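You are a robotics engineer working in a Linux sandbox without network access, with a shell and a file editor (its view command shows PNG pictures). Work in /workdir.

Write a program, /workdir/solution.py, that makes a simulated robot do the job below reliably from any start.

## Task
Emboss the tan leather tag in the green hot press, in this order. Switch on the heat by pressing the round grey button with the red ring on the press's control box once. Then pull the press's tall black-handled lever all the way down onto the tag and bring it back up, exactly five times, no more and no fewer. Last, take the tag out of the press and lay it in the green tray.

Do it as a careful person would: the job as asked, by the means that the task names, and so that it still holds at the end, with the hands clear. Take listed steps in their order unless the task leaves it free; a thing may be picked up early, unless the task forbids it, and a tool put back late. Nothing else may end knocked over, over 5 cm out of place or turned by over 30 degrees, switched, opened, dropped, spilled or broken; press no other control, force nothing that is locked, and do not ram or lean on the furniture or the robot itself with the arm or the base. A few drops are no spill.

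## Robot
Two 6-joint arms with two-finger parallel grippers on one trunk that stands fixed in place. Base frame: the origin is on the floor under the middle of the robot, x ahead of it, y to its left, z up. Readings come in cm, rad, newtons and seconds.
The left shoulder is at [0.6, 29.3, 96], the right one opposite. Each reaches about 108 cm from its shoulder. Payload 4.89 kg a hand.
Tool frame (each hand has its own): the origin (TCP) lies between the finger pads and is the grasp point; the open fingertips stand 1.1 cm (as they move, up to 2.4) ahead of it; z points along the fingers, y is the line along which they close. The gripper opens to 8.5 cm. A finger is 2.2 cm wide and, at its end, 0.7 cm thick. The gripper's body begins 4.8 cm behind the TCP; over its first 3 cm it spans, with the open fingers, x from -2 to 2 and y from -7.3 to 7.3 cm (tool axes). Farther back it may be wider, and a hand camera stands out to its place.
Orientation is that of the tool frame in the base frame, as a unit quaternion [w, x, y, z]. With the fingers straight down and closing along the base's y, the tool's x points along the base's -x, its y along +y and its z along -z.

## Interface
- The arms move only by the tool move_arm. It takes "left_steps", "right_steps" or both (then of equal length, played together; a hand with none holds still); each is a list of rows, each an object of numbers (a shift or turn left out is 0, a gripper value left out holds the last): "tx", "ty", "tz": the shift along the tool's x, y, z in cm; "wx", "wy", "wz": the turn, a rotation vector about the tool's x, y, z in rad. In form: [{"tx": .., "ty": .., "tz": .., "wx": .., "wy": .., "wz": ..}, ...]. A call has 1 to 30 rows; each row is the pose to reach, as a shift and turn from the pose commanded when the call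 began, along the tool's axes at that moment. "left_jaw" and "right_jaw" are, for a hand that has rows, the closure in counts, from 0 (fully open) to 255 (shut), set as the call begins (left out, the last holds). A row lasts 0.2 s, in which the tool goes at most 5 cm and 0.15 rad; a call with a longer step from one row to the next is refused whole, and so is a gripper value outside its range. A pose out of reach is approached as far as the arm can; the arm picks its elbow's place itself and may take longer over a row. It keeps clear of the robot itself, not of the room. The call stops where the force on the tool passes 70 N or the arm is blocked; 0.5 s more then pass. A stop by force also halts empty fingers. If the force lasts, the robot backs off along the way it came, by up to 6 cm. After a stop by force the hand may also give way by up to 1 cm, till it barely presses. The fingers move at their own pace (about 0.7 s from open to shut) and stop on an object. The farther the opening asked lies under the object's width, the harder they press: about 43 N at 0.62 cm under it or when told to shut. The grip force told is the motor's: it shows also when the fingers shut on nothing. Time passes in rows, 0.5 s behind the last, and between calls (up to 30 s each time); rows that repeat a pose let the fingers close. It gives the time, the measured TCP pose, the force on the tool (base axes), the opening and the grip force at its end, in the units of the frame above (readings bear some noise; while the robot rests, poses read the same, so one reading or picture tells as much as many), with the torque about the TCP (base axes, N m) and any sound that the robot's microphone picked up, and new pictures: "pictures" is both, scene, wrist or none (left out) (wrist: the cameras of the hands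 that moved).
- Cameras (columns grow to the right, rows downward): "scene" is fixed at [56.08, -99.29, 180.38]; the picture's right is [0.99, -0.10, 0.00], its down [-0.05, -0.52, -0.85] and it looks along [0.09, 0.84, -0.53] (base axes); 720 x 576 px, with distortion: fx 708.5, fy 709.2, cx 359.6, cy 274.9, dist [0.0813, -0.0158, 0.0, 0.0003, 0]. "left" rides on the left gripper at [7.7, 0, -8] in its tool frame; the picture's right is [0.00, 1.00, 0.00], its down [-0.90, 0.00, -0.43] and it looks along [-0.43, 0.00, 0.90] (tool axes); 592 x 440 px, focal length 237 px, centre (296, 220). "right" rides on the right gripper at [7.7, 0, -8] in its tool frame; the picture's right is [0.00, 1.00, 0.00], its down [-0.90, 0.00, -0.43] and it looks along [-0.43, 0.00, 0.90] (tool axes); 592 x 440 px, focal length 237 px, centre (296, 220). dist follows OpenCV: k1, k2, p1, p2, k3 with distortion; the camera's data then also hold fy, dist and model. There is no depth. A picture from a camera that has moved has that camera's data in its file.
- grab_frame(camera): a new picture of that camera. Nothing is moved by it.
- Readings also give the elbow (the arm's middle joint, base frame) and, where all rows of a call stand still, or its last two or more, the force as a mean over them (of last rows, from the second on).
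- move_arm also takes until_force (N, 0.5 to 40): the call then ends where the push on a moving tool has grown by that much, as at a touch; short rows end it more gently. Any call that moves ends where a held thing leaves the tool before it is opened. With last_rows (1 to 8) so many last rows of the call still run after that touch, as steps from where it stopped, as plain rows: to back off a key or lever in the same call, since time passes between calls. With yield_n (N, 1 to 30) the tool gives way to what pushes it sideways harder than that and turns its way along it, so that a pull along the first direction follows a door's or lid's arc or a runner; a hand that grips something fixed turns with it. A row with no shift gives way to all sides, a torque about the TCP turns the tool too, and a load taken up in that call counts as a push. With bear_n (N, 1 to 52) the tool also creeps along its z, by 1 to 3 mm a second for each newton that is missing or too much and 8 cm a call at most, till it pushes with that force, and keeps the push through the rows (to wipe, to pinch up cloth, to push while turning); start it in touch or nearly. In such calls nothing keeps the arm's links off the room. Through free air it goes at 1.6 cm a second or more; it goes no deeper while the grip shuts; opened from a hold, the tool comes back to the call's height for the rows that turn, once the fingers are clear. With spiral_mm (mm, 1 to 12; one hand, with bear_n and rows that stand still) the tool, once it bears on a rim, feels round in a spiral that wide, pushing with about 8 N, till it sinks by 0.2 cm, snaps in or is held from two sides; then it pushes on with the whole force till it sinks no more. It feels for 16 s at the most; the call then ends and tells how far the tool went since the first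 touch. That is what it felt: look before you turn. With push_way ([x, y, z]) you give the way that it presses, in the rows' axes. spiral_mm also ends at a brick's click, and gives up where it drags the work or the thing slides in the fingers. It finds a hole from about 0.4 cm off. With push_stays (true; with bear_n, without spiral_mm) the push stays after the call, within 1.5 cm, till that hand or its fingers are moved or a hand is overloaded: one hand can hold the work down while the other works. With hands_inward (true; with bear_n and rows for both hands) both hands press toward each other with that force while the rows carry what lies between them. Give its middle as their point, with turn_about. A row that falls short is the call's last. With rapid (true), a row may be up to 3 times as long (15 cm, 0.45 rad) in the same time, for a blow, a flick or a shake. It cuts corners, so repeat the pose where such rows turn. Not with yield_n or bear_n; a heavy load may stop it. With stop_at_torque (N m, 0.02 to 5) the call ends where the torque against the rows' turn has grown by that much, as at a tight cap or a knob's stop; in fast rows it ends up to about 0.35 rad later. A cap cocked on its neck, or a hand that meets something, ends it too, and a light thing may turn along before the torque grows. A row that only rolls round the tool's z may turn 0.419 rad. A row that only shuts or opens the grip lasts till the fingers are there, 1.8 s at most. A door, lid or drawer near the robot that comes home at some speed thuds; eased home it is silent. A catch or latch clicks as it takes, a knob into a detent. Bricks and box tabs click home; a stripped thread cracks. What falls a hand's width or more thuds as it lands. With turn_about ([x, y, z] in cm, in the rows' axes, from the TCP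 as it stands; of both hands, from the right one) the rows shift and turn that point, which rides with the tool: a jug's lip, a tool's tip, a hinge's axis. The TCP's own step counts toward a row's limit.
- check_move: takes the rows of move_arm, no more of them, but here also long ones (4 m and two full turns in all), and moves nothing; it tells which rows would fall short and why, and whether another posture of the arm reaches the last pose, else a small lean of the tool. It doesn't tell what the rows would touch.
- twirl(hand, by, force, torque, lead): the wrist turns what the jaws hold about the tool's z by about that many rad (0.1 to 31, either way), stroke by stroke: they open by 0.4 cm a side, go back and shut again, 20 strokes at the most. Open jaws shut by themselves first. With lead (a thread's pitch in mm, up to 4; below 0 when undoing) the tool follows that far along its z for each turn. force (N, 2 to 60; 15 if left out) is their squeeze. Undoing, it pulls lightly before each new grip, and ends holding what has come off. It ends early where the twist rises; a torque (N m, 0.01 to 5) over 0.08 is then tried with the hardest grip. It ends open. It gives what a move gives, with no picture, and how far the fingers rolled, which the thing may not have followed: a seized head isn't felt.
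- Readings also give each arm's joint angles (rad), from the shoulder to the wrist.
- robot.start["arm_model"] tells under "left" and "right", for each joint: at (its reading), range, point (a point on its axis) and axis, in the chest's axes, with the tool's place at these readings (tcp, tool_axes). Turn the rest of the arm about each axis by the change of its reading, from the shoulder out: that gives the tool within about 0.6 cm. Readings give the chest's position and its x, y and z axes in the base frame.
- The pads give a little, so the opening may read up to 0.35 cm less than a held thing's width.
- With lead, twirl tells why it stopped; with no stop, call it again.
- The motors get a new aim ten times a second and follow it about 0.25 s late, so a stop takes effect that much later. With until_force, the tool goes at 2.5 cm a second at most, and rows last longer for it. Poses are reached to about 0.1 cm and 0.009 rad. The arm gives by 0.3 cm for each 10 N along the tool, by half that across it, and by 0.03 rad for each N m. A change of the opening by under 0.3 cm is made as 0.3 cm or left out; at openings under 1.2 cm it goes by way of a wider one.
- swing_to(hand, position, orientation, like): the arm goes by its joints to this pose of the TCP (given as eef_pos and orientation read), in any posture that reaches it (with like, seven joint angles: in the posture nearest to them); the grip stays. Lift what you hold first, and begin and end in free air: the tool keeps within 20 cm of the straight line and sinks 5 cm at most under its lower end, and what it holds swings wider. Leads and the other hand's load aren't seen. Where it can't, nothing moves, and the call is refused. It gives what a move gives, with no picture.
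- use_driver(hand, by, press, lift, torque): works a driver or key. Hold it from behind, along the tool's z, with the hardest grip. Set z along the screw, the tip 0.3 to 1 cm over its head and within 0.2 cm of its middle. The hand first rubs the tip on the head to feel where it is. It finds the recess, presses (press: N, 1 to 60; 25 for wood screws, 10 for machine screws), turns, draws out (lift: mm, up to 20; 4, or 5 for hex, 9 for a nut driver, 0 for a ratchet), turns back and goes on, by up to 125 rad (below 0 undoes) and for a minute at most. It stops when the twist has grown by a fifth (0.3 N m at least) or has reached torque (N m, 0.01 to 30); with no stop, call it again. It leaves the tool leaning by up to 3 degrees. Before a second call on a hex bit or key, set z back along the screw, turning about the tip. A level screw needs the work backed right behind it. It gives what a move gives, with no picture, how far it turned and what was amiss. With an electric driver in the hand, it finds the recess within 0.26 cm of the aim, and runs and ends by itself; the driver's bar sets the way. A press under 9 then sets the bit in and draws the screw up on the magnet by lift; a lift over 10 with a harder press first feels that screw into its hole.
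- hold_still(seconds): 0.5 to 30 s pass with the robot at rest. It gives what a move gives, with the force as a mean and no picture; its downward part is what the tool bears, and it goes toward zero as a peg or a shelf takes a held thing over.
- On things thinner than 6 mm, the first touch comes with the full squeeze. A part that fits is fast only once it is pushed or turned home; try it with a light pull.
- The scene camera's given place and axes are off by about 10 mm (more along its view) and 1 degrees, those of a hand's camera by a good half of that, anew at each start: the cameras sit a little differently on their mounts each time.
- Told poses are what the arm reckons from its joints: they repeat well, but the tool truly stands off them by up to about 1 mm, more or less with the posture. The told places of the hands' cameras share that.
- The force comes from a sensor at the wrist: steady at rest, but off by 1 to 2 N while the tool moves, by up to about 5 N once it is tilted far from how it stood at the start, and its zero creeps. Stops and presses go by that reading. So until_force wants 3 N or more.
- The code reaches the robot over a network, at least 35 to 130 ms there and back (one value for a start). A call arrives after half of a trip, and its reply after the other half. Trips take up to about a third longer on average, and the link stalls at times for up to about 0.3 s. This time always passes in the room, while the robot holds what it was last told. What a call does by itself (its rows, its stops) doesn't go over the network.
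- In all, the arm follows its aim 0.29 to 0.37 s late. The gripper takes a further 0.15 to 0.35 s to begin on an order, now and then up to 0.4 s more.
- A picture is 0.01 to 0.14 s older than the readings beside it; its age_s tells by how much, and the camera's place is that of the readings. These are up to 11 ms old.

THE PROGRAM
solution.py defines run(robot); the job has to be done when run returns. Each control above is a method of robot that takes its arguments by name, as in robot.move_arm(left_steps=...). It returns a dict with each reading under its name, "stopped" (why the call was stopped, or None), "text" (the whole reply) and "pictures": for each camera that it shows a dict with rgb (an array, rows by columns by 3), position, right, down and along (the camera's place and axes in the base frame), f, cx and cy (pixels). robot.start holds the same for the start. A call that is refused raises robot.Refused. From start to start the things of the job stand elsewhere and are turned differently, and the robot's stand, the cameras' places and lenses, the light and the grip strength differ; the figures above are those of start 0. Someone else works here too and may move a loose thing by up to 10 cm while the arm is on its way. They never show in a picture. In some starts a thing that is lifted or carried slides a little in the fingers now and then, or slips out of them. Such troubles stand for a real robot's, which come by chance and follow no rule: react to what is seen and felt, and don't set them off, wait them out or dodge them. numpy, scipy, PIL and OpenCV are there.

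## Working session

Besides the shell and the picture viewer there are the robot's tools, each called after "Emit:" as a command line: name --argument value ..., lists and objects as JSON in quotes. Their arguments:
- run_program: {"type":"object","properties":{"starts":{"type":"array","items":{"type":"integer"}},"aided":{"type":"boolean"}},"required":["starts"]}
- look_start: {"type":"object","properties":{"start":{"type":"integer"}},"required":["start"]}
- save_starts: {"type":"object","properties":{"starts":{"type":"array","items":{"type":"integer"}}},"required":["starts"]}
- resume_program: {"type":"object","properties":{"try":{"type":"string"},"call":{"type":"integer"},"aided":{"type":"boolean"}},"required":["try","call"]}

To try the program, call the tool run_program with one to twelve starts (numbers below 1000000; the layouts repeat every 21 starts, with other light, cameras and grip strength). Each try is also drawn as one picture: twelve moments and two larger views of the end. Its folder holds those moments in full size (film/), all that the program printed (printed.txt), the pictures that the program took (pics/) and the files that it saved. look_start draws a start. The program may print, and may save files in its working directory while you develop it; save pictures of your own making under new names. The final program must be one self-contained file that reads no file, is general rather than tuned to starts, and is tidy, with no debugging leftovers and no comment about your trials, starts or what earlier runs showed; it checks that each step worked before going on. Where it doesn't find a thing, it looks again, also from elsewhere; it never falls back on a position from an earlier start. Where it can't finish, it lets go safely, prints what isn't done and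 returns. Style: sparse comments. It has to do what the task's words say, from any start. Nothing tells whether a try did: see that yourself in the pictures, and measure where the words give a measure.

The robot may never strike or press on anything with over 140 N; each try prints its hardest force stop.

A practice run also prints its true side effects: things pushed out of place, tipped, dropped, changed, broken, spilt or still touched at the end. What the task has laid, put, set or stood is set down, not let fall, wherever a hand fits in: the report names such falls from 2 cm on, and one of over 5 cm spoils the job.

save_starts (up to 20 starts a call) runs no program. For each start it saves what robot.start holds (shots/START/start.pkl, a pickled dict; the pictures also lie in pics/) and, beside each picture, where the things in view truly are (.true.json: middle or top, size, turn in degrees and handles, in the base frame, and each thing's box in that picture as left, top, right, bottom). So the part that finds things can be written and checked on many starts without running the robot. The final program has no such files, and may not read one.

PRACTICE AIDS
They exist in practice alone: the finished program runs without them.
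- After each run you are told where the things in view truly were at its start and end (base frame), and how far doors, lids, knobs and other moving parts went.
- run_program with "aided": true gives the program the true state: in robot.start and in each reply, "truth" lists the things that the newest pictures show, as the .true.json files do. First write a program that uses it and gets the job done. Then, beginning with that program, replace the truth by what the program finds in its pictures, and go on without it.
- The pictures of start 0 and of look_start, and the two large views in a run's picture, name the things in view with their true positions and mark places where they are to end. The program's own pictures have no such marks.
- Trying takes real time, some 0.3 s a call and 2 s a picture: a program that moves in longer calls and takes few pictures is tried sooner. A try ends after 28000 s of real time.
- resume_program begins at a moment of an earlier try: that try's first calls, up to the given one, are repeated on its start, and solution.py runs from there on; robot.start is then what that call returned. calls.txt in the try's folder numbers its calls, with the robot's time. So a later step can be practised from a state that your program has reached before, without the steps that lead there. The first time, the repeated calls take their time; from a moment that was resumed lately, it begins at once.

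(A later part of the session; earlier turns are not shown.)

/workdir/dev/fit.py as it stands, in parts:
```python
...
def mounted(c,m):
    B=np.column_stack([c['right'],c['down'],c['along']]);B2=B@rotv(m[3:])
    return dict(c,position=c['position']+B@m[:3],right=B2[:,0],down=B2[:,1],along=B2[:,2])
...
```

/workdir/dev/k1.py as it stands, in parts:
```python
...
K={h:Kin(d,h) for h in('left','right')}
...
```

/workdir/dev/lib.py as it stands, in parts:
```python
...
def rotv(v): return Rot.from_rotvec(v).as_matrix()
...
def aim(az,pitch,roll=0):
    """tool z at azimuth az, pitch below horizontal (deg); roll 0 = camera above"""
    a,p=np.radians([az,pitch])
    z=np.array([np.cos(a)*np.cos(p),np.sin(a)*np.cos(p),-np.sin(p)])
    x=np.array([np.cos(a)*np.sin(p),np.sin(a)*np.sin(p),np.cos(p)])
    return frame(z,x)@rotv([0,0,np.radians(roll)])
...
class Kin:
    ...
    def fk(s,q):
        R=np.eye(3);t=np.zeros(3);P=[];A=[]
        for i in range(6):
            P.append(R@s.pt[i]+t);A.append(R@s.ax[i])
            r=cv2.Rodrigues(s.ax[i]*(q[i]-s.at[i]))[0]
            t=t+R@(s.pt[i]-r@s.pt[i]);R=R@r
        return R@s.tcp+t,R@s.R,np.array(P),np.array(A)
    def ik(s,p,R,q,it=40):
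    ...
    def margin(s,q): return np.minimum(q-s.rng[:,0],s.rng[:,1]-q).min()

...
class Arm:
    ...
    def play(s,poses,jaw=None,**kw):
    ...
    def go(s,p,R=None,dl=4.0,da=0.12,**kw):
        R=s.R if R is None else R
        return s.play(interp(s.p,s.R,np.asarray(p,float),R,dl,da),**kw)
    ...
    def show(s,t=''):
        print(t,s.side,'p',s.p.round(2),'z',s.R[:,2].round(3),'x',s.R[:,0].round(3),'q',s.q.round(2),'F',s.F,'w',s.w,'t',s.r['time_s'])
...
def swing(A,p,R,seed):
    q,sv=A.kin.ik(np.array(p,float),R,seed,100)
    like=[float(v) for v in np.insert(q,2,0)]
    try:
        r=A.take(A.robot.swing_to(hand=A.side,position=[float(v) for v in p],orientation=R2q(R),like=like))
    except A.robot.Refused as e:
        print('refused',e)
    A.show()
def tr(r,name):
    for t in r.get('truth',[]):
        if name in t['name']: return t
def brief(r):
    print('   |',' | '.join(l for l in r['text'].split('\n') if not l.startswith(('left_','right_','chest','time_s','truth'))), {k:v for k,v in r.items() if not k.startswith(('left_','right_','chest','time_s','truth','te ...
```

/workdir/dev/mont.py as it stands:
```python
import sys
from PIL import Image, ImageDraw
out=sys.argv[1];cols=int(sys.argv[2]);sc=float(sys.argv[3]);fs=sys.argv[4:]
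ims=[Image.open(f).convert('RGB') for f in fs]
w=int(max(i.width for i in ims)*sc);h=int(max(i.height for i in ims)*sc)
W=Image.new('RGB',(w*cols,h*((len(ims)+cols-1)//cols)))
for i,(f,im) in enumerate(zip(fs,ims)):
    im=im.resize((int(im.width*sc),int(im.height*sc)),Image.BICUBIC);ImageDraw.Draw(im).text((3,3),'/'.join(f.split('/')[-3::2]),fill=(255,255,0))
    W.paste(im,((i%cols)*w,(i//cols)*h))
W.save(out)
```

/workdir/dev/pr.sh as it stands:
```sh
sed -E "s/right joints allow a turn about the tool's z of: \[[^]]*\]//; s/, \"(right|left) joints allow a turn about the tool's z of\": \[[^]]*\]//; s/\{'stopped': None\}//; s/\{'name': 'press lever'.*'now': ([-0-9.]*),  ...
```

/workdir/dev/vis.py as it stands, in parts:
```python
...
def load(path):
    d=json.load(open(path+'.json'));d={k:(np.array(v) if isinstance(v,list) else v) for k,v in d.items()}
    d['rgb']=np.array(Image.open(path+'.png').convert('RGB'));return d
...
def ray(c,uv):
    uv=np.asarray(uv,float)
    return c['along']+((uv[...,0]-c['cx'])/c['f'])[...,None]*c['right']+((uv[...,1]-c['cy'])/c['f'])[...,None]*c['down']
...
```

View /workdir/dev/a.png

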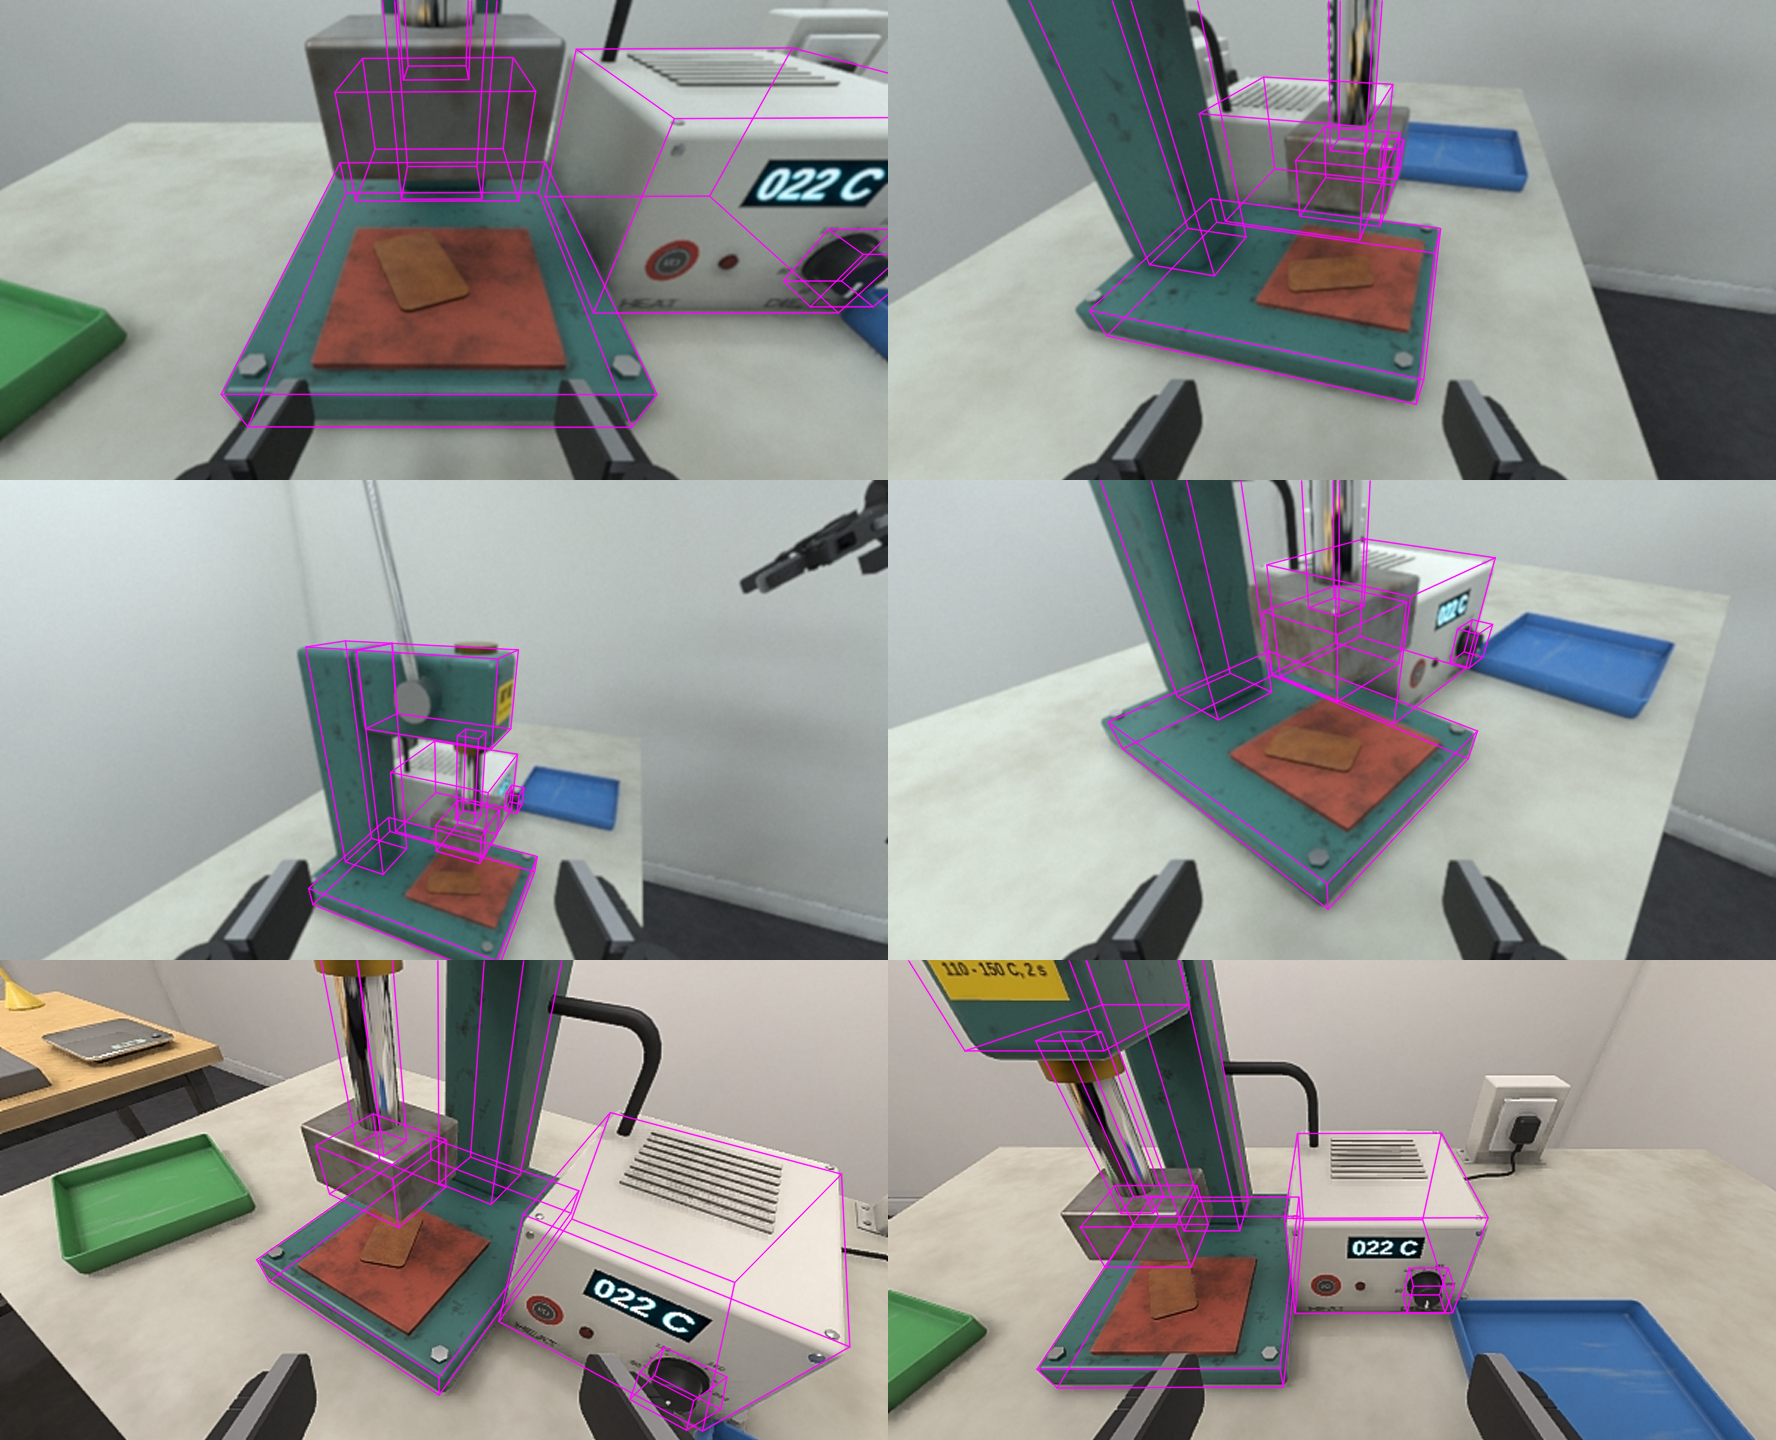

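```bash
cd /workdir; cat > dev/m4.py <<'E'
import sys;sys.path.insert(0,'dev')
from fit import *
x=np.load('dev/x003.npy');P='runs/003_start1/pics/'
def cam(n):
    c=mounted(load(P+n),x[6:12] if 'right' in n else x[:6]);c['cx']+=-0.75;c['cy']+=-0.75;return c
pose=np.array([81.87,-7,78.05,0])
def tri(*obs):
    A=np.zeros((3,3));b=np.zeros(3)
    for n,u,v in obs:
        c=cam(n);d=ray(c,[(u%888+.5)/1.5-.5,(v%480+.5)/1.5-.5]);d/=np.linalg.norm(d);Q=np.eye(3)-np.outer(d,d);A+=Q;b+=Q@c['position']
    return (np.linalg.solve(A,b)-pose[:3]).round(2)
print('front right bottom',tri(('010_left',549,178),('019_right',395,1217),('016_right',1187,1260)))
print('front right top',tri(('010_left',567,43),('019_right',393,1153),('016_right',1185,1212)))
print('front left top',tri(('010_left',304,44),('019_right',301,1124),('016_right',1060,1213)))
print('front left bottom',tri(('010_left',334,178),('019_right',313,1182),('016_right',1082,1259)))
print('back right top',tri(('010_left',526,15),('019_right',458,1123),('016_right',1202,1168)))
print('base back left',tri(('012_left',1076,310),('011_left',1102,718)))
E
python3 dev/m4.py
```

```text
front right bottom [-4.03 -4.14  8.54]
front right top [-3.12 -4.26 12.41]
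front left top [-3.2   4.14 12.26]
front left bottom [-3.79  4.03  8.29]
back right top [ 3.59 -4.09 12.16]
base back left [21.58 10.48 -0.72]
```

```bash
cd /workdir; cat > dev/plan.py <<'E'
BOXES=np.array([[-8,21.5,-10.5,10.5,-3.6,-0.4],[-3.5,3.5,-4.25,4.25,6.9,12.4],[-1.5,2,-1.5,1.5,12,22],[-3.6,12,-3.6,6.6,21.5,31.5],[12,20,-3.7,3.7,-0.4,30.5],[1,19,-28.5,-11,-3.6,8.9],[-1.7,1,-26.5,-22.5,-0.8,3.2],[-7.2,-5.6,8.6,10.2,-1,0.2],[-7.2,-5.6,-10.2,-8.6,-1,0.2],[-6.5,6.5,-6.5,6.5,-1,0]])
def tipz(w): return 1.1+0.94*(np.sqrt(5.715**2-(w/2-0.49)**2)-4.304)
def hand_balls(w):
    t=tipz(w);B=[]
    for s in(-1,1):
        for x in(-1,1):
            for k in np.linspace(0,1,5):
                B.append((1.5*x,s*((w/2+1.2)*(1-k)+6.6*k),(t-4.2)*(1-k)-7.0*k,0.6))
                B.append((1.5*x,s*((w/2+1.0)*(1-k)+1.5*k),(t-4.2)*(1-k)-8*k,0.6))
            B+= [(1.5*x,s*6.7,-4.2-(t-1.1)*2,0.6),(1.5*x,s*6.2,-9,0.6),(1.5*x,s*1.2,-5.3,0.6)]
        for z in(-8.3,-10.1,-12):
            B.append((-5.5,s*2.1,z,0.1));B.append((-5.5,0,z,0.1))
        B.append((8.4,s*0.9,-9.9,2.4))
    for z in np.arange(-11.5,-28.1,-2.75):B.append((0,0,z,4.2))
    B.append((5,0,-11.5,1))
    return np.array(B)
def boxdist(P,b):
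    d=np.maximum(b[None,:,0::2]-P[:,None],P[:,None]-b[None,:,1::2])
    return (np.linalg.norm(np.maximum(d,0),axis=2)+np.minimum(d.max(2),0))
def clear(k,q,p,R,w,o,boxes=BOXES):
    H=hand_balls(w);P=k.fk(q)[2]
    C=np.vstack([H[:,:3]@R.T+p,P[3],P[4],(P[3]+P[4])/2,(P[4]+p-24.2*R[:,2])/2]);r=np.r_[H[:,3],6,6,5,5]
    D=boxdist(C-o,boxes)-r[:,None]
    i,j=np.unravel_index(D.argmin(),D.shape)
    return D.min(),j
def grasp(c,yaw,az,pitch,across,back,w):
    R=aim(az,pitch);d=np.array([np.cos(np.radians(yaw)),np.sin(np.radians(yaw)),0])
    pt=np.array(c)-back*d
    return pt-R@[-1.1,0,tipz(w)],R
E
cat > dev/k4.py <<'E'
import sys;sys.path.insert(0,'dev')
from k1 import *
import json
exec(open('dev/plan.py').read())
k=K['left']
for s in range(21):
    T={}
    for c in ['scene','left','right']:
        for t in json.load(open(f'shots/{s}/pics/000_{c}.true.json'))['things']: T[t['name']]=t
    o=np.array(T['press lever']['pivot'])+[-4,-5,-26.4];tg=T['tan leather tag'];c=np.r_[tg['centre'][:2],78.1]
    out=[]
    for j in range(4):
        yaw=(tg['yaw']+90*j+180)%360-180
        if not -115<yaw<45:continue
        across=j%2;best=None
        for da in (0,) if across else (0,-10,10,-20,20):
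          for pitch in(25,30,35,40):
            w=8.5 if across else 5.6
            p,R=grasp(c,yaw,yaw+da,pitch,across,0.3 if across else 1.0,w)
            q,sv=k.ik(p,R,[0.4,1,1,-0.1,-1.4,0],40)
            if q is None or k.margin(q)<0.1 or q[4]>0:continue
            cl,jj=clear(k,q,p,R,w,o)
            sc=min(cl,1.0)+min(sv,6)/6-abs(da)/40
            if best is None or sc>best[0]:best=(sc,across,yaw,da,pitch,round(cl,1),int(jj),round(sv,1))
        if best:out.append([round(float(v),1) for v in best])
    print(s,(c-o).round(1)[:2],o[1],sorted(out,reverse=True))
print('tray reach')
for pos in([103.4,23.2],[100.5,23.2],[94.3,34.3],[90.8,19.7],[88.6,15.5],[65.9,35.7],[67.2,14.2],[76.6,14]):
  for az in(-30,-10,10):
    r=[]
    for pitch in(25,30,35,40,50,60):
        p,R=grasp(np.r_[pos,74.8],az,az,pitch,0,1,4.4);q,sv=k.ik(p,R,[0.2,1,1,-0.1,-1.4,0],40)
        r.append(None if q is None or k.margin(q)<0 else round(float(sv),1))
    print(pos,az,r)
E
python3 dev/k4.py
```

```text
0 [ 0.5 -2.4] -2.0 [[-0.5, 1.0, -48.0, 0.0, 30.0, -1.5, 2.0, 9.5]]
1 [1.3 1.5] -7.0 [[1.2, 1.0, -68.0, 0.0, 25.0, 0.3, 0.0, 5.3], [1.2, 0.0, 22.0, -20.0, 25.0, 0.7, 1.0, 7.9]]
2 [ 1.  -2.5] -7.0 [[-0.5, 1.0, -48.0, 0.0, 25.0, -1.5, 1.0, 9.4]]
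3 [ 0.4 -2.4] -12.0 [[-1.1, 0.0, -89.0, 20.0, 25.0, -1.1, 1.0, 3.2]]
4 [2.5 0.8] -7.0 [[0.3, 1.0, -50.0, 0.0, 35.0, -0.7, 2.0, 6.5]]
5 [ 0.9 -1.1] -7.0 [[1.3, 0.0, 23.0, -20.0, 25.0, 0.8, 9.0, 6.6], [-0.5, 1.0, -67.0, 0.0, 30.0, -1.1, 1.0, 3.7]]
6 [0.5 3.3] -7.0 [[1.8, 0.0, 4.0, 0.0, 25.0, 0.8, 9.0, 8.5]]
7 [0.9 3.5] -7.0 [[1.7, 0.0, -77.0, 10.0, 30.0, 1.2, 9.0, 5.8], [0.2, 1.0, 13.0, 0.0, 25.0, -0.7, 1.0, 5.5]]
8 [ 1.2 -3.1] -12.0 [[0.0, 0.0, -50.0, 10.0, 30.0, -0.7, 2.0, 8.0]]
9 [-2.5 -2.8] -7.0 [[2.0, 0.0, -2.0, 0.0, 25.0, 1.0, 9.0, 8.6]]
10 [2.5 0.6] -2.0 [[0.4, 0.0, -19.0, 0.0, 30.0, -0.6, 1.0, 11.0]]
11 [-2.4 -0.4] -7.0 [[2.0, 1.0, -19.0, 0.0, 30.0, 1.2, 9.0, 10.6]]
12 [ 3.1 -1.1] -7.0 [[-0.1, 0.0, -36.0, 0.0, 30.0, -1.1, 2.0, 9.5]]
13 [-3.2  3.4] -7.0 [[2.0, 1.0, -12.0, 0.0, 35.0, 1.3, 7.0, 10.2], [0.9, 0.0, -102.0, 20.0, 25.0, 0.9, 7.0, 3.3]]
14 [-2.1 -2.3] -12.0 [[1.8, 0.0, -47.0, 0.0, 25.0, 0.8, 9.0, 10.4]]
15 [-1.8  3.3] -7.0 [[2.0, 0.0, -32.0, 0.0, 25.0, 1.2, 0.0, 12.7]]
16 [ 2.3 -1.9] -12.0 [[-0.5, 1.0, -46.0, 0.0, 25.0, -1.5, 1.0, 7.8]]
17 [ 2.7 -1.4] -2.0 [[-0.5, 1.0, -39.0, 0.0, 25.0, -1.5, 1.0, 10.7]]
18 [3.4 0.7] -12.0 [[1.3, 0.0, -69.0, 10.0, 25.0, 0.6, 1.0, 6.0]]
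19 [ 0.7 -1.9] -7.0 [[1.6, 0.0, -24.0, 10.0, 25.0, 0.8, 9.0, 10.2]]
20 [2.6 2.8] -12.0 [[0.6, 0.0, 2.0, 0.0, 25.0, -0.4, 1.0, 5.6]]
tray reach
[103.4, 23.2] -30 [4.6, None, None, None, None, None]
[103.4, 23.2] -10 [7.7, 5.5, None, None, None, None]
[103.4, 23.2] 10 [5.0, None, None, None, None, None]
[100.5, 23.2] -30 [7.4, 5.8, 2.8, None, None, None]
[100.5, 23.2] -10 [9.7, 8.2, 6.3, 2.7, None, None]
[100.5, 23.2] 10 [7.7, 6.0, 3.1, None, None, None]
[94.3, 34.3] -30 [9.5, 9.0, 8.4, 7.4, 3.4, None]
[94.3, 34.3] -10 [12.3, 11.6, 10.7, 9.7, 6.5, None]
[94.3, 34.3] 10 [12.0, 11.2, 10.3, 9.2, 6.0, None]
[90.8, 19.7] -30 [11.4, 10.8, 10.2, 9.3, 6.5, None]
[90.8, 19.7] -10 [12.8, 12.1, 11.2, 10.2, 7.4, None]
[90.8, 19.7] 10 [11.0, 10.3, 9.5, 8.6, 5.5, None]
[88.6, 15.5] -30 [12.0, 11.4, 10.8, 10.0, 7.5, None]
[88.6, 15.5] -10 [12.9, 12.2, 11.4, 10.5, 8.0, 2.1]
[88.6, 15.5] 10 [10.7, 10.1, 9.4, 8.6, 5.8, None]
[65.9, 35.7] -30 [9.9, 10.6, 11.4, 12.1, 13.4, 13.9]
[65.9, 35.7] -10 [12.9, 13.4, 13.8, 14.1, 14.4, 14.2]
[65.9, 35.7] 10 [12.6, 12.9, 13.2, 13.4, 13.7, 13.7]
[67.2, 14.2] -30 [13.5, 13.7, 13.9, 13.9, 13.7, 13.1]
[67.2, 14.2] -10 [13.6, 13.6, 13.7, 13.6, 13.4, 12.8]
[67.2, 14.2] 10 [11.7, 11.8, 11.9, 12.0, 12.1, 11.9]
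[76.6, 14] -30 [13.5, 13.4, 13.2, 12.9, 12.1, 10.7]
[76.6, 14] -10 [14.0, 13.7, 13.4, 13.0, 12.0, 10.6]
[76.6, 14] 10 [11.8, 11.7, 11.5, 11.3, 10.7, 9.5]
```

```bash
cd /workdir; cat > dev/e3.py <<'E'
def jaw(w): return int(round(255*(1-w/8.5)))
def tag(robot):
    for c in('left','scene'):
        t=tr(robot.grab_frame(camera=c),'leather')
        if t: print('TAG',t);return t
def run(robot):
    L=Arm(robot,'left');A=Arm(robot,'right')
    o=np.array(tr(robot.start,'lever')['pivot'])+[-4,-5,-26.4]
    swing(A,o+[-30,-22,32],aim(20,15),[0.1,0.3,1.6,0.2,-1.6,0]);robot.grab_frame(camera='right')
    swing(L,o+[-30,28,32],aim(-30,20),[0.1,0.3,1.6,0.2,-1.6,0]);robot.grab_frame(camera='left')
    for p,R in[([-22,-6,13],aim(0,5)),([-17,-17,14],aim(35,30,35)),([-13,-14,14],aim(0,40,-35)),([-11,-14.5,5],aim(0,30))]:
        A.go(o+p,R,pictures='wrist');A.show()
    A.go(o+[-30,-30,25],aim(10,20))
    for p,R in[([-22,12,14],aim(-25,8)),([-14,14,12],aim(-50,25,-35)),([-17,2,10],aim(-5,30,35)),([-12,3,5],aim(-15,25)),([-16,3,0.5],aim(-15,-5))][:4]:
        L.go(o+p,R,pictures='wrist');L.show()
    t=tag(robot);c=np.array(t['centre']);c[2]=78.4
    w=1.5;R=aim(-10,27);off=R@[-1.1,0,tipz(w)];pt=c+[-0.8,0,0]
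    L.go(pt-off+[-7,1,1],R,jaw=jaw(w));L.go(pt-off+[0,0,0.8],R,dl=2,pictures='wrist');L.show()
    L.go(pt-off+[0,0,-0.8],R,dl=0.15,until_force=4);L.show('touch');brief(L.r);print('tip',L.p+L.R@[-1.1,0,tipz(w)])
    p0=L.p+off;d=o[:2]+[-3.3,0]-c[:2];ps=[]
    for k in np.linspace(0.1,1,12):
        Rk=rotv([0,0,-0.5*k])@R
        ps.append((p0+np.r_[d*k,0]-Rk@[-1.1,0,tipz(w)],Rk))
    L.play(ps,bear_n=6,push_way=[float(v) for v in L.R.T@[0,0,-1]],pictures='wrist');L.show('drag');brief(L.r)
    L.go(L.p+[0,0,1.2]);L.go(L.p+[-6,3,1.5],jaw=0)
    t=tag(robot);c=np.array(t['centre']);c[2]=78.1
    yaw=(t['yaw']+120)%180-120;az=np.clip(yaw,-70,0);w=5.6
    p,R=grasp(c,yaw,az,30,0,1.2,w);h=np.r_[R[:2,2],0]
    L.go(p-6*h+[0,0,1.2],R,jaw=jaw(w));L.go(p+[0,0,0.8],R,dl=2,pictures='wrist')
    L.go(p+[0,0,-0.8],R,dl=0.15,until_force=4);L.show('touch');brief(L.r);print('tip',L.p+L.R@[-1.1,0,tipz(w)])
    p1=L.p+[0,0,0.1];L.go(p1,R);L.show()
    L.play([(p1,R)]*5,jaw=jaw(3.9),pictures='wrist');L.show('grip');print(L.r['left_finger_force']);brief(L.r)
    L.go(p1+[0,0,1.2],R,dl=0.5,pictures='wrist');L.show('lift');print(tr(L.r,'leather'))
    L.go(p1-9*h+[0,0,1.2],R,dl=2,pictures='both');L.show('out');print(tr(L.r,'leather'))
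    tray=[x for x in robot.start['truth'] if 'top' in x][0];print(tray)
    R2=aim(-15,35);pp=np.array(tray['top'])+[-1.2,0.3,0]-R2@[-1.1,0,tipz(4.4)]
    L.go(L.p+[-3,8,0.5],R2,dl=2);L.go(pp+[0,0,4.5],R2,dl=2,pictures='both');L.show('over');print(tr(L.r,'leather'))
    L.go(pp+[0,0,1.2],R2,dl=1);L.go(pp+[0,0,-0.5],R2,dl=0.15,until_force=4,pictures='wrist');L.show('touch');brief(L.r);print(tr(L.r,'leather'),L.p+L.R@[-1.1,0,tipz(4.4)])
    L.play([(L.p+[0,0,0.15],R2)]*4,jaw=jaw(6));L.go(L.p+[0,0,5]);L.go(L.p+[-8,0,6],pictures='both');print(tr(L.r,'leather'))
E
cat dev/lib.py dev/plan.py dev/e3.py > solution.py
```

```text
(no output)
```

Emit:
run_program --starts '[1]' --aided true

```text
start 1: the program ran to its end; ended at 61 s after 35 calls; force stops 0; side effects: none; picture: runs/005_start1/film.png
truly, at the start (base frame, cm): heat switch of the press middle [83.0, -21.5, 79.0], slid to -0.0 (shut 0.0, open 0.2); press lever middle [88.8, -2.0, 116.6], turned to -0.0 degrees (shut 0.0, open 90.0); tan leather tag middle [83.3, -5.5, 78.3], turned -158.0 degrees; tray for finished tags top [74.7, 25.0, 74.8], turned -108.0 degrees
truly, at the end (base frame, cm): heat switch of the press middle [83.0, -21.5, 79.0], slid to -0.0 (shut 0.0, open 0.2); press lever middle [88.8, -2.0, 116.6], turned to -0.0 degrees (shut 0.0, open 90.0); tan leather tag middle [74.6, 25.1, 75.1], turned 165.0 degrees; tray for finished tags top [74.7, 25.0, 74.8], turned -108.0 degrees; tray for finished tags middle [74.7, 25.0, 75.7], turned -108.0 degrees; tray of blank tags middle [73.0, -44.9, 75.7], turned 0.0 degrees; heated die middle [82.0, -7.0, 91.3], slid to -0.0 (shut 0.0, open 6.9); temperature dial of the press middle [81.9, -31.5, 79.3],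 turned to 0.0 degrees (shut 0.0, open 270.0)
truly, parts that move: heat switch of the press slides from 0 (shut) to 2 (open) mm: -0 at the start, -0 to -0 on the way, -0 at the end; press lever turns from 0 (shut) to 90 (open) degrees: -0 at the start, -0 to -0 on the way, -0 at the end; heated die slides from 0 (shut) to 69 (open) mm: -0 at the start, -0 to -0 on the way, -0 at the end; temperature dial of the press turns from 0 (shut) to 270 (open) degrees: 0 at the start, 0 to 0 on the way, 0 at the end
 x [ 0.5   -0.041  0.865] q [ 0.56  1.05  0.95 -0.15 -1.98  0.26] F [2.9 2.4 1.5] w 4.41 t 45.3
18.9
   | left joints allow a turn about the tool's z of: [3.316, -2.793] {'stopped': None, "left joints allow a turn about the tool's z of": [3.316, -2.793]}
lift left p [76.39 -6.92 81.25] z [ 0.861 -0.075 -0.503] x [ 0.501 -0.042  0.864] q [ 0.56  1.04  0.94 -0.17 -1.98  0.26] F [ 2.4  1.4 -1.8] w 4.41 t 46.6
{'name': 'tan leather tag', 'centre': [78.8, -7.1, 79.4], 'size': [7.6, 4.4, 0.3], 'yaw': 174.0, 'tilt': 0, 'foot_top_z': [79.2, 79.5]}
out left p [68.62 -6.39 81.37] z [ 0.862 -0.077 -0.501] x [ 0.5   -0.041  0.865] q [ 0.62  0.9   1.22 -0.04 -2.03  0.29] F [ 2.7  1.4 -1.5] w 4.41 t 48.0
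{'name': 'tan leather tag', 'centre': [71.0, -6.6, 79.5], 'size': [7.6, 4.4, 0.3], 'yaw': 174.0, 'tilt': 0, 'foot_top_z': [79.3, 79.6]}
{'name': 'tray for finished tags', 'top': [74.7, 25.0, 74.8], 'size': [16.4, 16.4], 'yaw': -108.0}
over left p [72.41 25.54 81.43] z [ 0.79  -0.215 -0.575] x [ 0.556 -0.147  0.818] q [-0.05  0.62  1.73  0.13 -1.31 -0.18] F [ 2.3  1.  -1. ] w 4.41 t 52.9
{'name': 'tan leather tag', 'centre': [74.5, 25.0, 79.4], 'size': [7.6, 4.4, 0.3], 'yaw': 164.0, 'tilt': 5, 'foot_top_z': [78.9, 79.9]}
STOP stopped in row 10 (left hand): the force on the tool changed by as much as was asked; the commanded pose now lies on the row's line, as far along as the tool got
touch left p [72.46 25.61 77.05] z [ 0.793 -0.211 -0.571] x [ 0.553 -0.143  0.821] q [-0.04  0.69  1.74  0.23 -1.32 -0.17] F [2.8 1.4 0.7] w 4.41 t 56.9
   | left joints allow a turn about the tool's z of: [2.793, -3.142] | stopped in row 10 (left hand): the force on the tool changed by as much as was asked; the commanded pose now lies on the row's line, as far along as the tool got {'stopped': "stopped in row 10 (left hand): the force on the tool changed by as much as was asked; the commanded pose now lies on the row's line, as far along as the tool got", "left joints allow a turn about the tool's z of": [2.793, -3.142], 'stopped in row 10 (left hand)': "the force on the tool changed by as much as was asked; the commanded pose now lies on the row's line, as far along as the tool got"}
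{'name': 'tan leather tag', 'centre': [74.6, 25.1, 75.1], 'size': [7.6, 4.4, 0.3], 'yaw': 165.0, 'tilt': 0, 'foot_top_z': [74.9, 75.2]} [73.58122264 25.30689816 74.90189136]
{'name': 'tan leather tag', 'centre': [74.6, 25.1, 75.1], 'size': [7.6, 4.4, 0.3], 'yaw': 165.0, 'tilt': 0, 'foot_top_z': [74.9, 75.2]}
```

```bash
cd /workdir; sed -i "s/^def brief(r):/def brief(r):\n    print('   |',' | '.join(l[:150] for l in r['text'].split('\\\\n') if not l.startswith(('left','right','chest','time_s','truth','stopped'))));return/" dev/lib.py; bash dev/pr.sh runs/005_start1/printed.txt | cut -c1-220 | head -24; P=runs/005_start1/pics; python3 dev/mont.py dev/a.png 4 0.8 $(ls $P/*_right.png | tail -n +2) $(ls $P/*_left.png | tail -n +2)
```

```text
 right p [ 51.99 -28.97 110.1 ] F [0.6 3.3 2. ] w 8.5 t 3.6
 left p [ 52.01  21.02 110.06] F [ 3.4  0.3 -1.3] w 8.5 t 7.2
 right p [ 59.9  -13.03  91.07] F [0.4 4.2 2.9] w 8.5 t 9.3
 right p [ 65.06 -24.09  92.01] F [0.5 1.8 1.8] w 8.5 t 11.5
 right p [ 68.93 -20.88  92.16] F [0.3 2.5 1. ] w 8.5 t 13.9
 right p [ 71.04 -21.44  83.08] F [-0.2  2.5  2.8] w 8.5 t 15.8
 left p [59.99  5.02 92.18] F [ 3.3  1.2 -2.2] w 8.5 t 20.0
 left p [67.96  7.   90.07] F [ 3.4 -0.2 -0.8] w 8.5 t 21.8
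 left p [65.02 -5.01 88.07] F [ 2.3  1.9 -1.1] w 8.5 t 24.5
 left p [70.01 -4.   83.13] F [ 2.5  1.5 -1.3] w 8.5 t 26.1
TAG {'name': 'tan leather tag', 'centre': [83.3, -5.5, 78.3], 'size': [7.6, 4.4, 0.3], 'yaw': -158.0, 'tilt': 0, 'foot_top_z': [78.1, 78.4]}
 left p [80.87 -5.2  81.38] F [ 2.2  1.2 -1.3] w 1.48 t 29.2
STOP stopped in row 9 (left hand): the force on the tool changed by as much as was asked; the commanded pose now lies on the row's line, as far along as the tool got
touch left p [80.89 -5.22 80.46] F [2.2 1.3 0. ] w 1.48 t 31.6
   | left joints allow a turn about the tool's z of: [3.142, -2.793] | stopped in row 9 (left hand): the force on the tool changed by as much as was asked; the commanded pose now lies on the row's line, as far along as t
tip [82.53517256 -5.50058537 78.39001357]
drag left p [76.67 -5.95 80.44] F [4.1 1.3 5.1] w 1.48 t 34.7
   | left joints allow a turn about the tool's z of: [2.793, -3.142] 
TAG {'name': 'tan leather tag', 'centre': [78.7, -7.3, 78.3], 'size': [7.6, 4.4, 0.3], 'yaw': 175.0, 'tilt': 0, 'foot_top_z': [78.1, 78.4]}
STOP stopped in row 8 (left hand): the force on the tool changed by as much as was asked; the commanded pose now lies on the row's line, as far along as the tool got
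touch left p [76.37 -7.04 80.05] F [ 2.3  1.6 -0.4] w 5.62 t 42.3
   | left joints allow a turn about the tool's z of: [3.316, -2.793] | stopped in row 8 (left hand): the force on the tool changed by as much as was asked; the commanded pose now lies on the row's line, as far along as t
tip [77.50964213 -7.14554782 78.10761064]
 left p [76.39 -7.05 80.18] F [ 2.3  1.7 -1.2] w 5.62 t 43.1
```

View /workdir/dev/a.png

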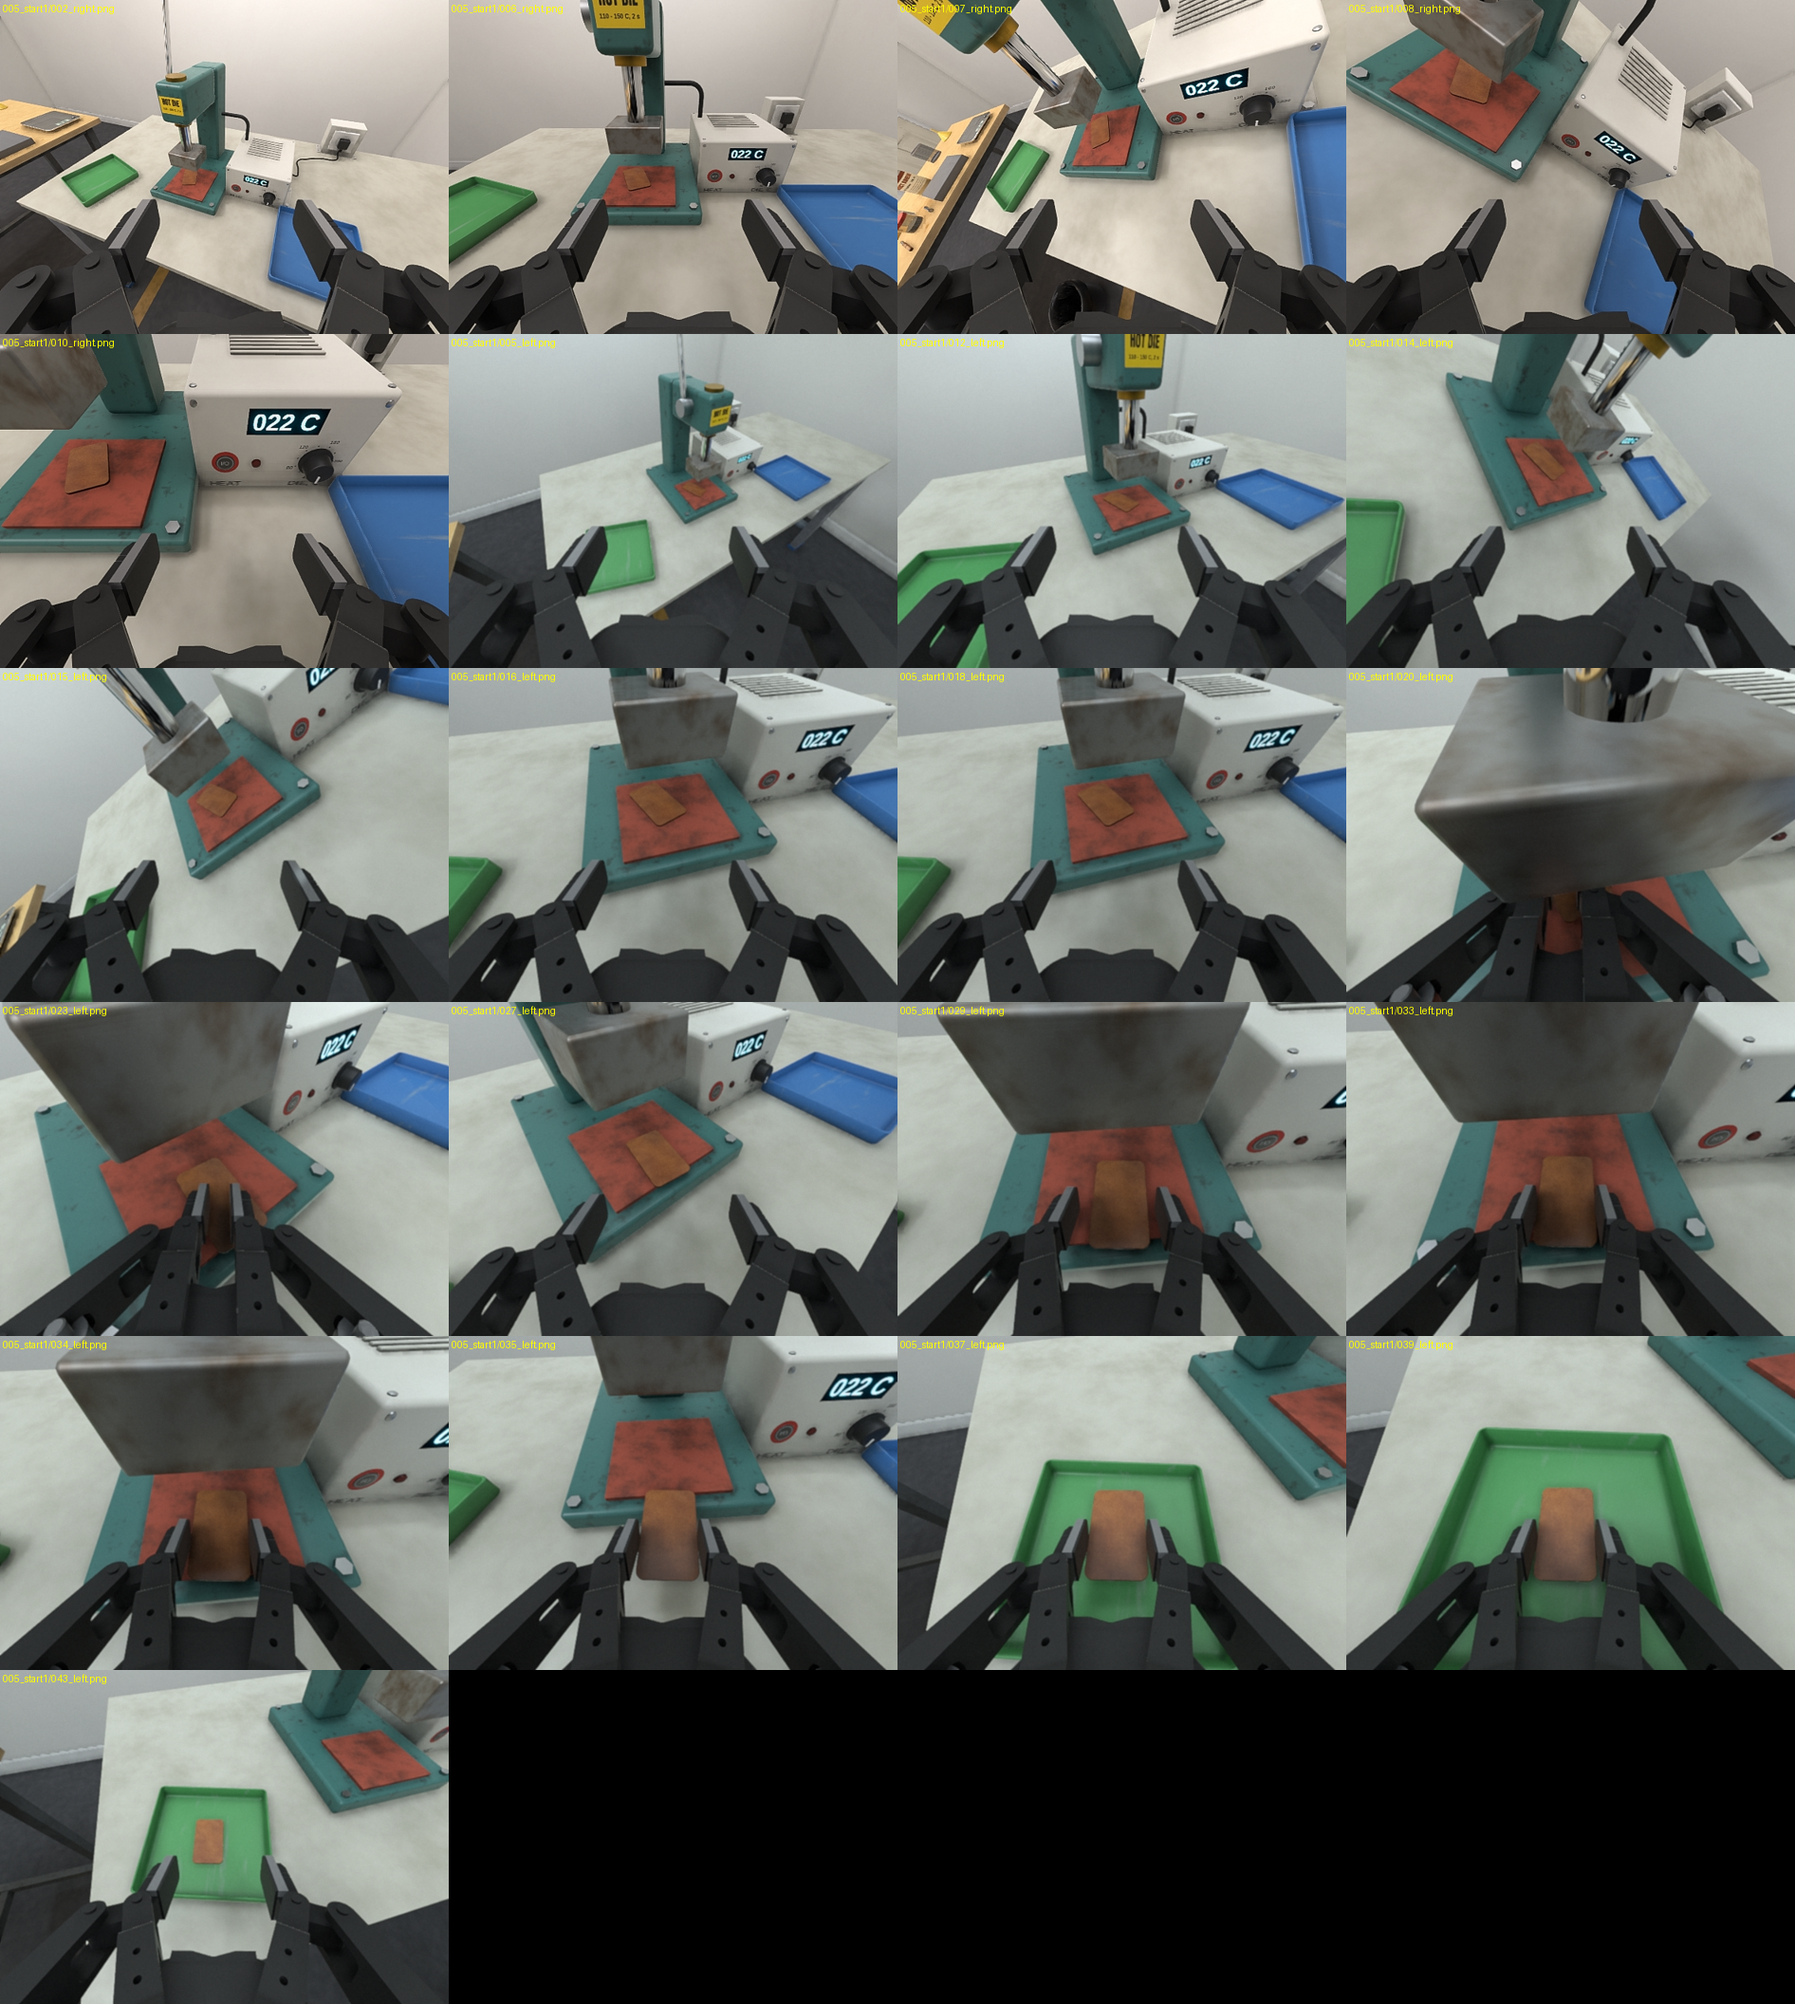

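```bash
cd /workdir; cat > dev/e4.py <<'E'
def run(robot):
    L=Arm(robot,'left');A=Arm(robot,'right')
    o=np.array(tr(robot.start,'lever')['pivot'])+[-4,-5,-26.4]
    swing(A,o+[-30,-22,32],aim(20,15),[0.1,0.3,1.6,0.2,-1.6,0]);robot.grab_frame(camera='right')
    swing(L,o+[-30,28,32],aim(-30,20),[0.1,0.3,1.6,0.2,-1.6,0]);robot.grab_frame(camera='left')
    for p,R in[([-22,-6,14],aim(0,3)),([-15,-15,13],aim(35,28,35)),([-14,-14,11],aim(0,33,-35)),([-11,-14.5,5],aim(0,30))]:
        A.go(o+p,R,pictures='wrist');A.show()
    A.go(o+[-30,-30,25],aim(10,20))
    for p,R in[([-22,12,15],aim(-25,5)),([-13,13,11],aim(-48,25,-35)),([-16,2,9],aim(-8,28,35)),([-10,3,4],aim(-18,27))]:
        L.go(o+p,R,pictures='wrist');L.show()
    if abs(o[1]+2)<1:
        L.go(o+[-16,3,5.5],aim(-10,0,90),jaw=255,pictures='wrist');L.go(o+[-12,14,5.5],aim(-55,0,90),pictures='wrist');L.go(o+[-16,14,10],aim(-30,20),jaw=0)
    tray=np.array([x for x in robot.start['truth'] if 'top' in x][0]['top'])
    L.go(o+[-16,16,12],aim(-15,30))
    L.go(tray+[-14,2,14],aim(-10,30),pictures='wrist')
    L.go(tray+[-6,1,6],aim(-10,30),jaw=125,pictures='wrist')
    print(L.r['truth'])
E
cat dev/lib.py dev/plan.py dev/e4.py > solution.py
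```

```text
(no output)
```

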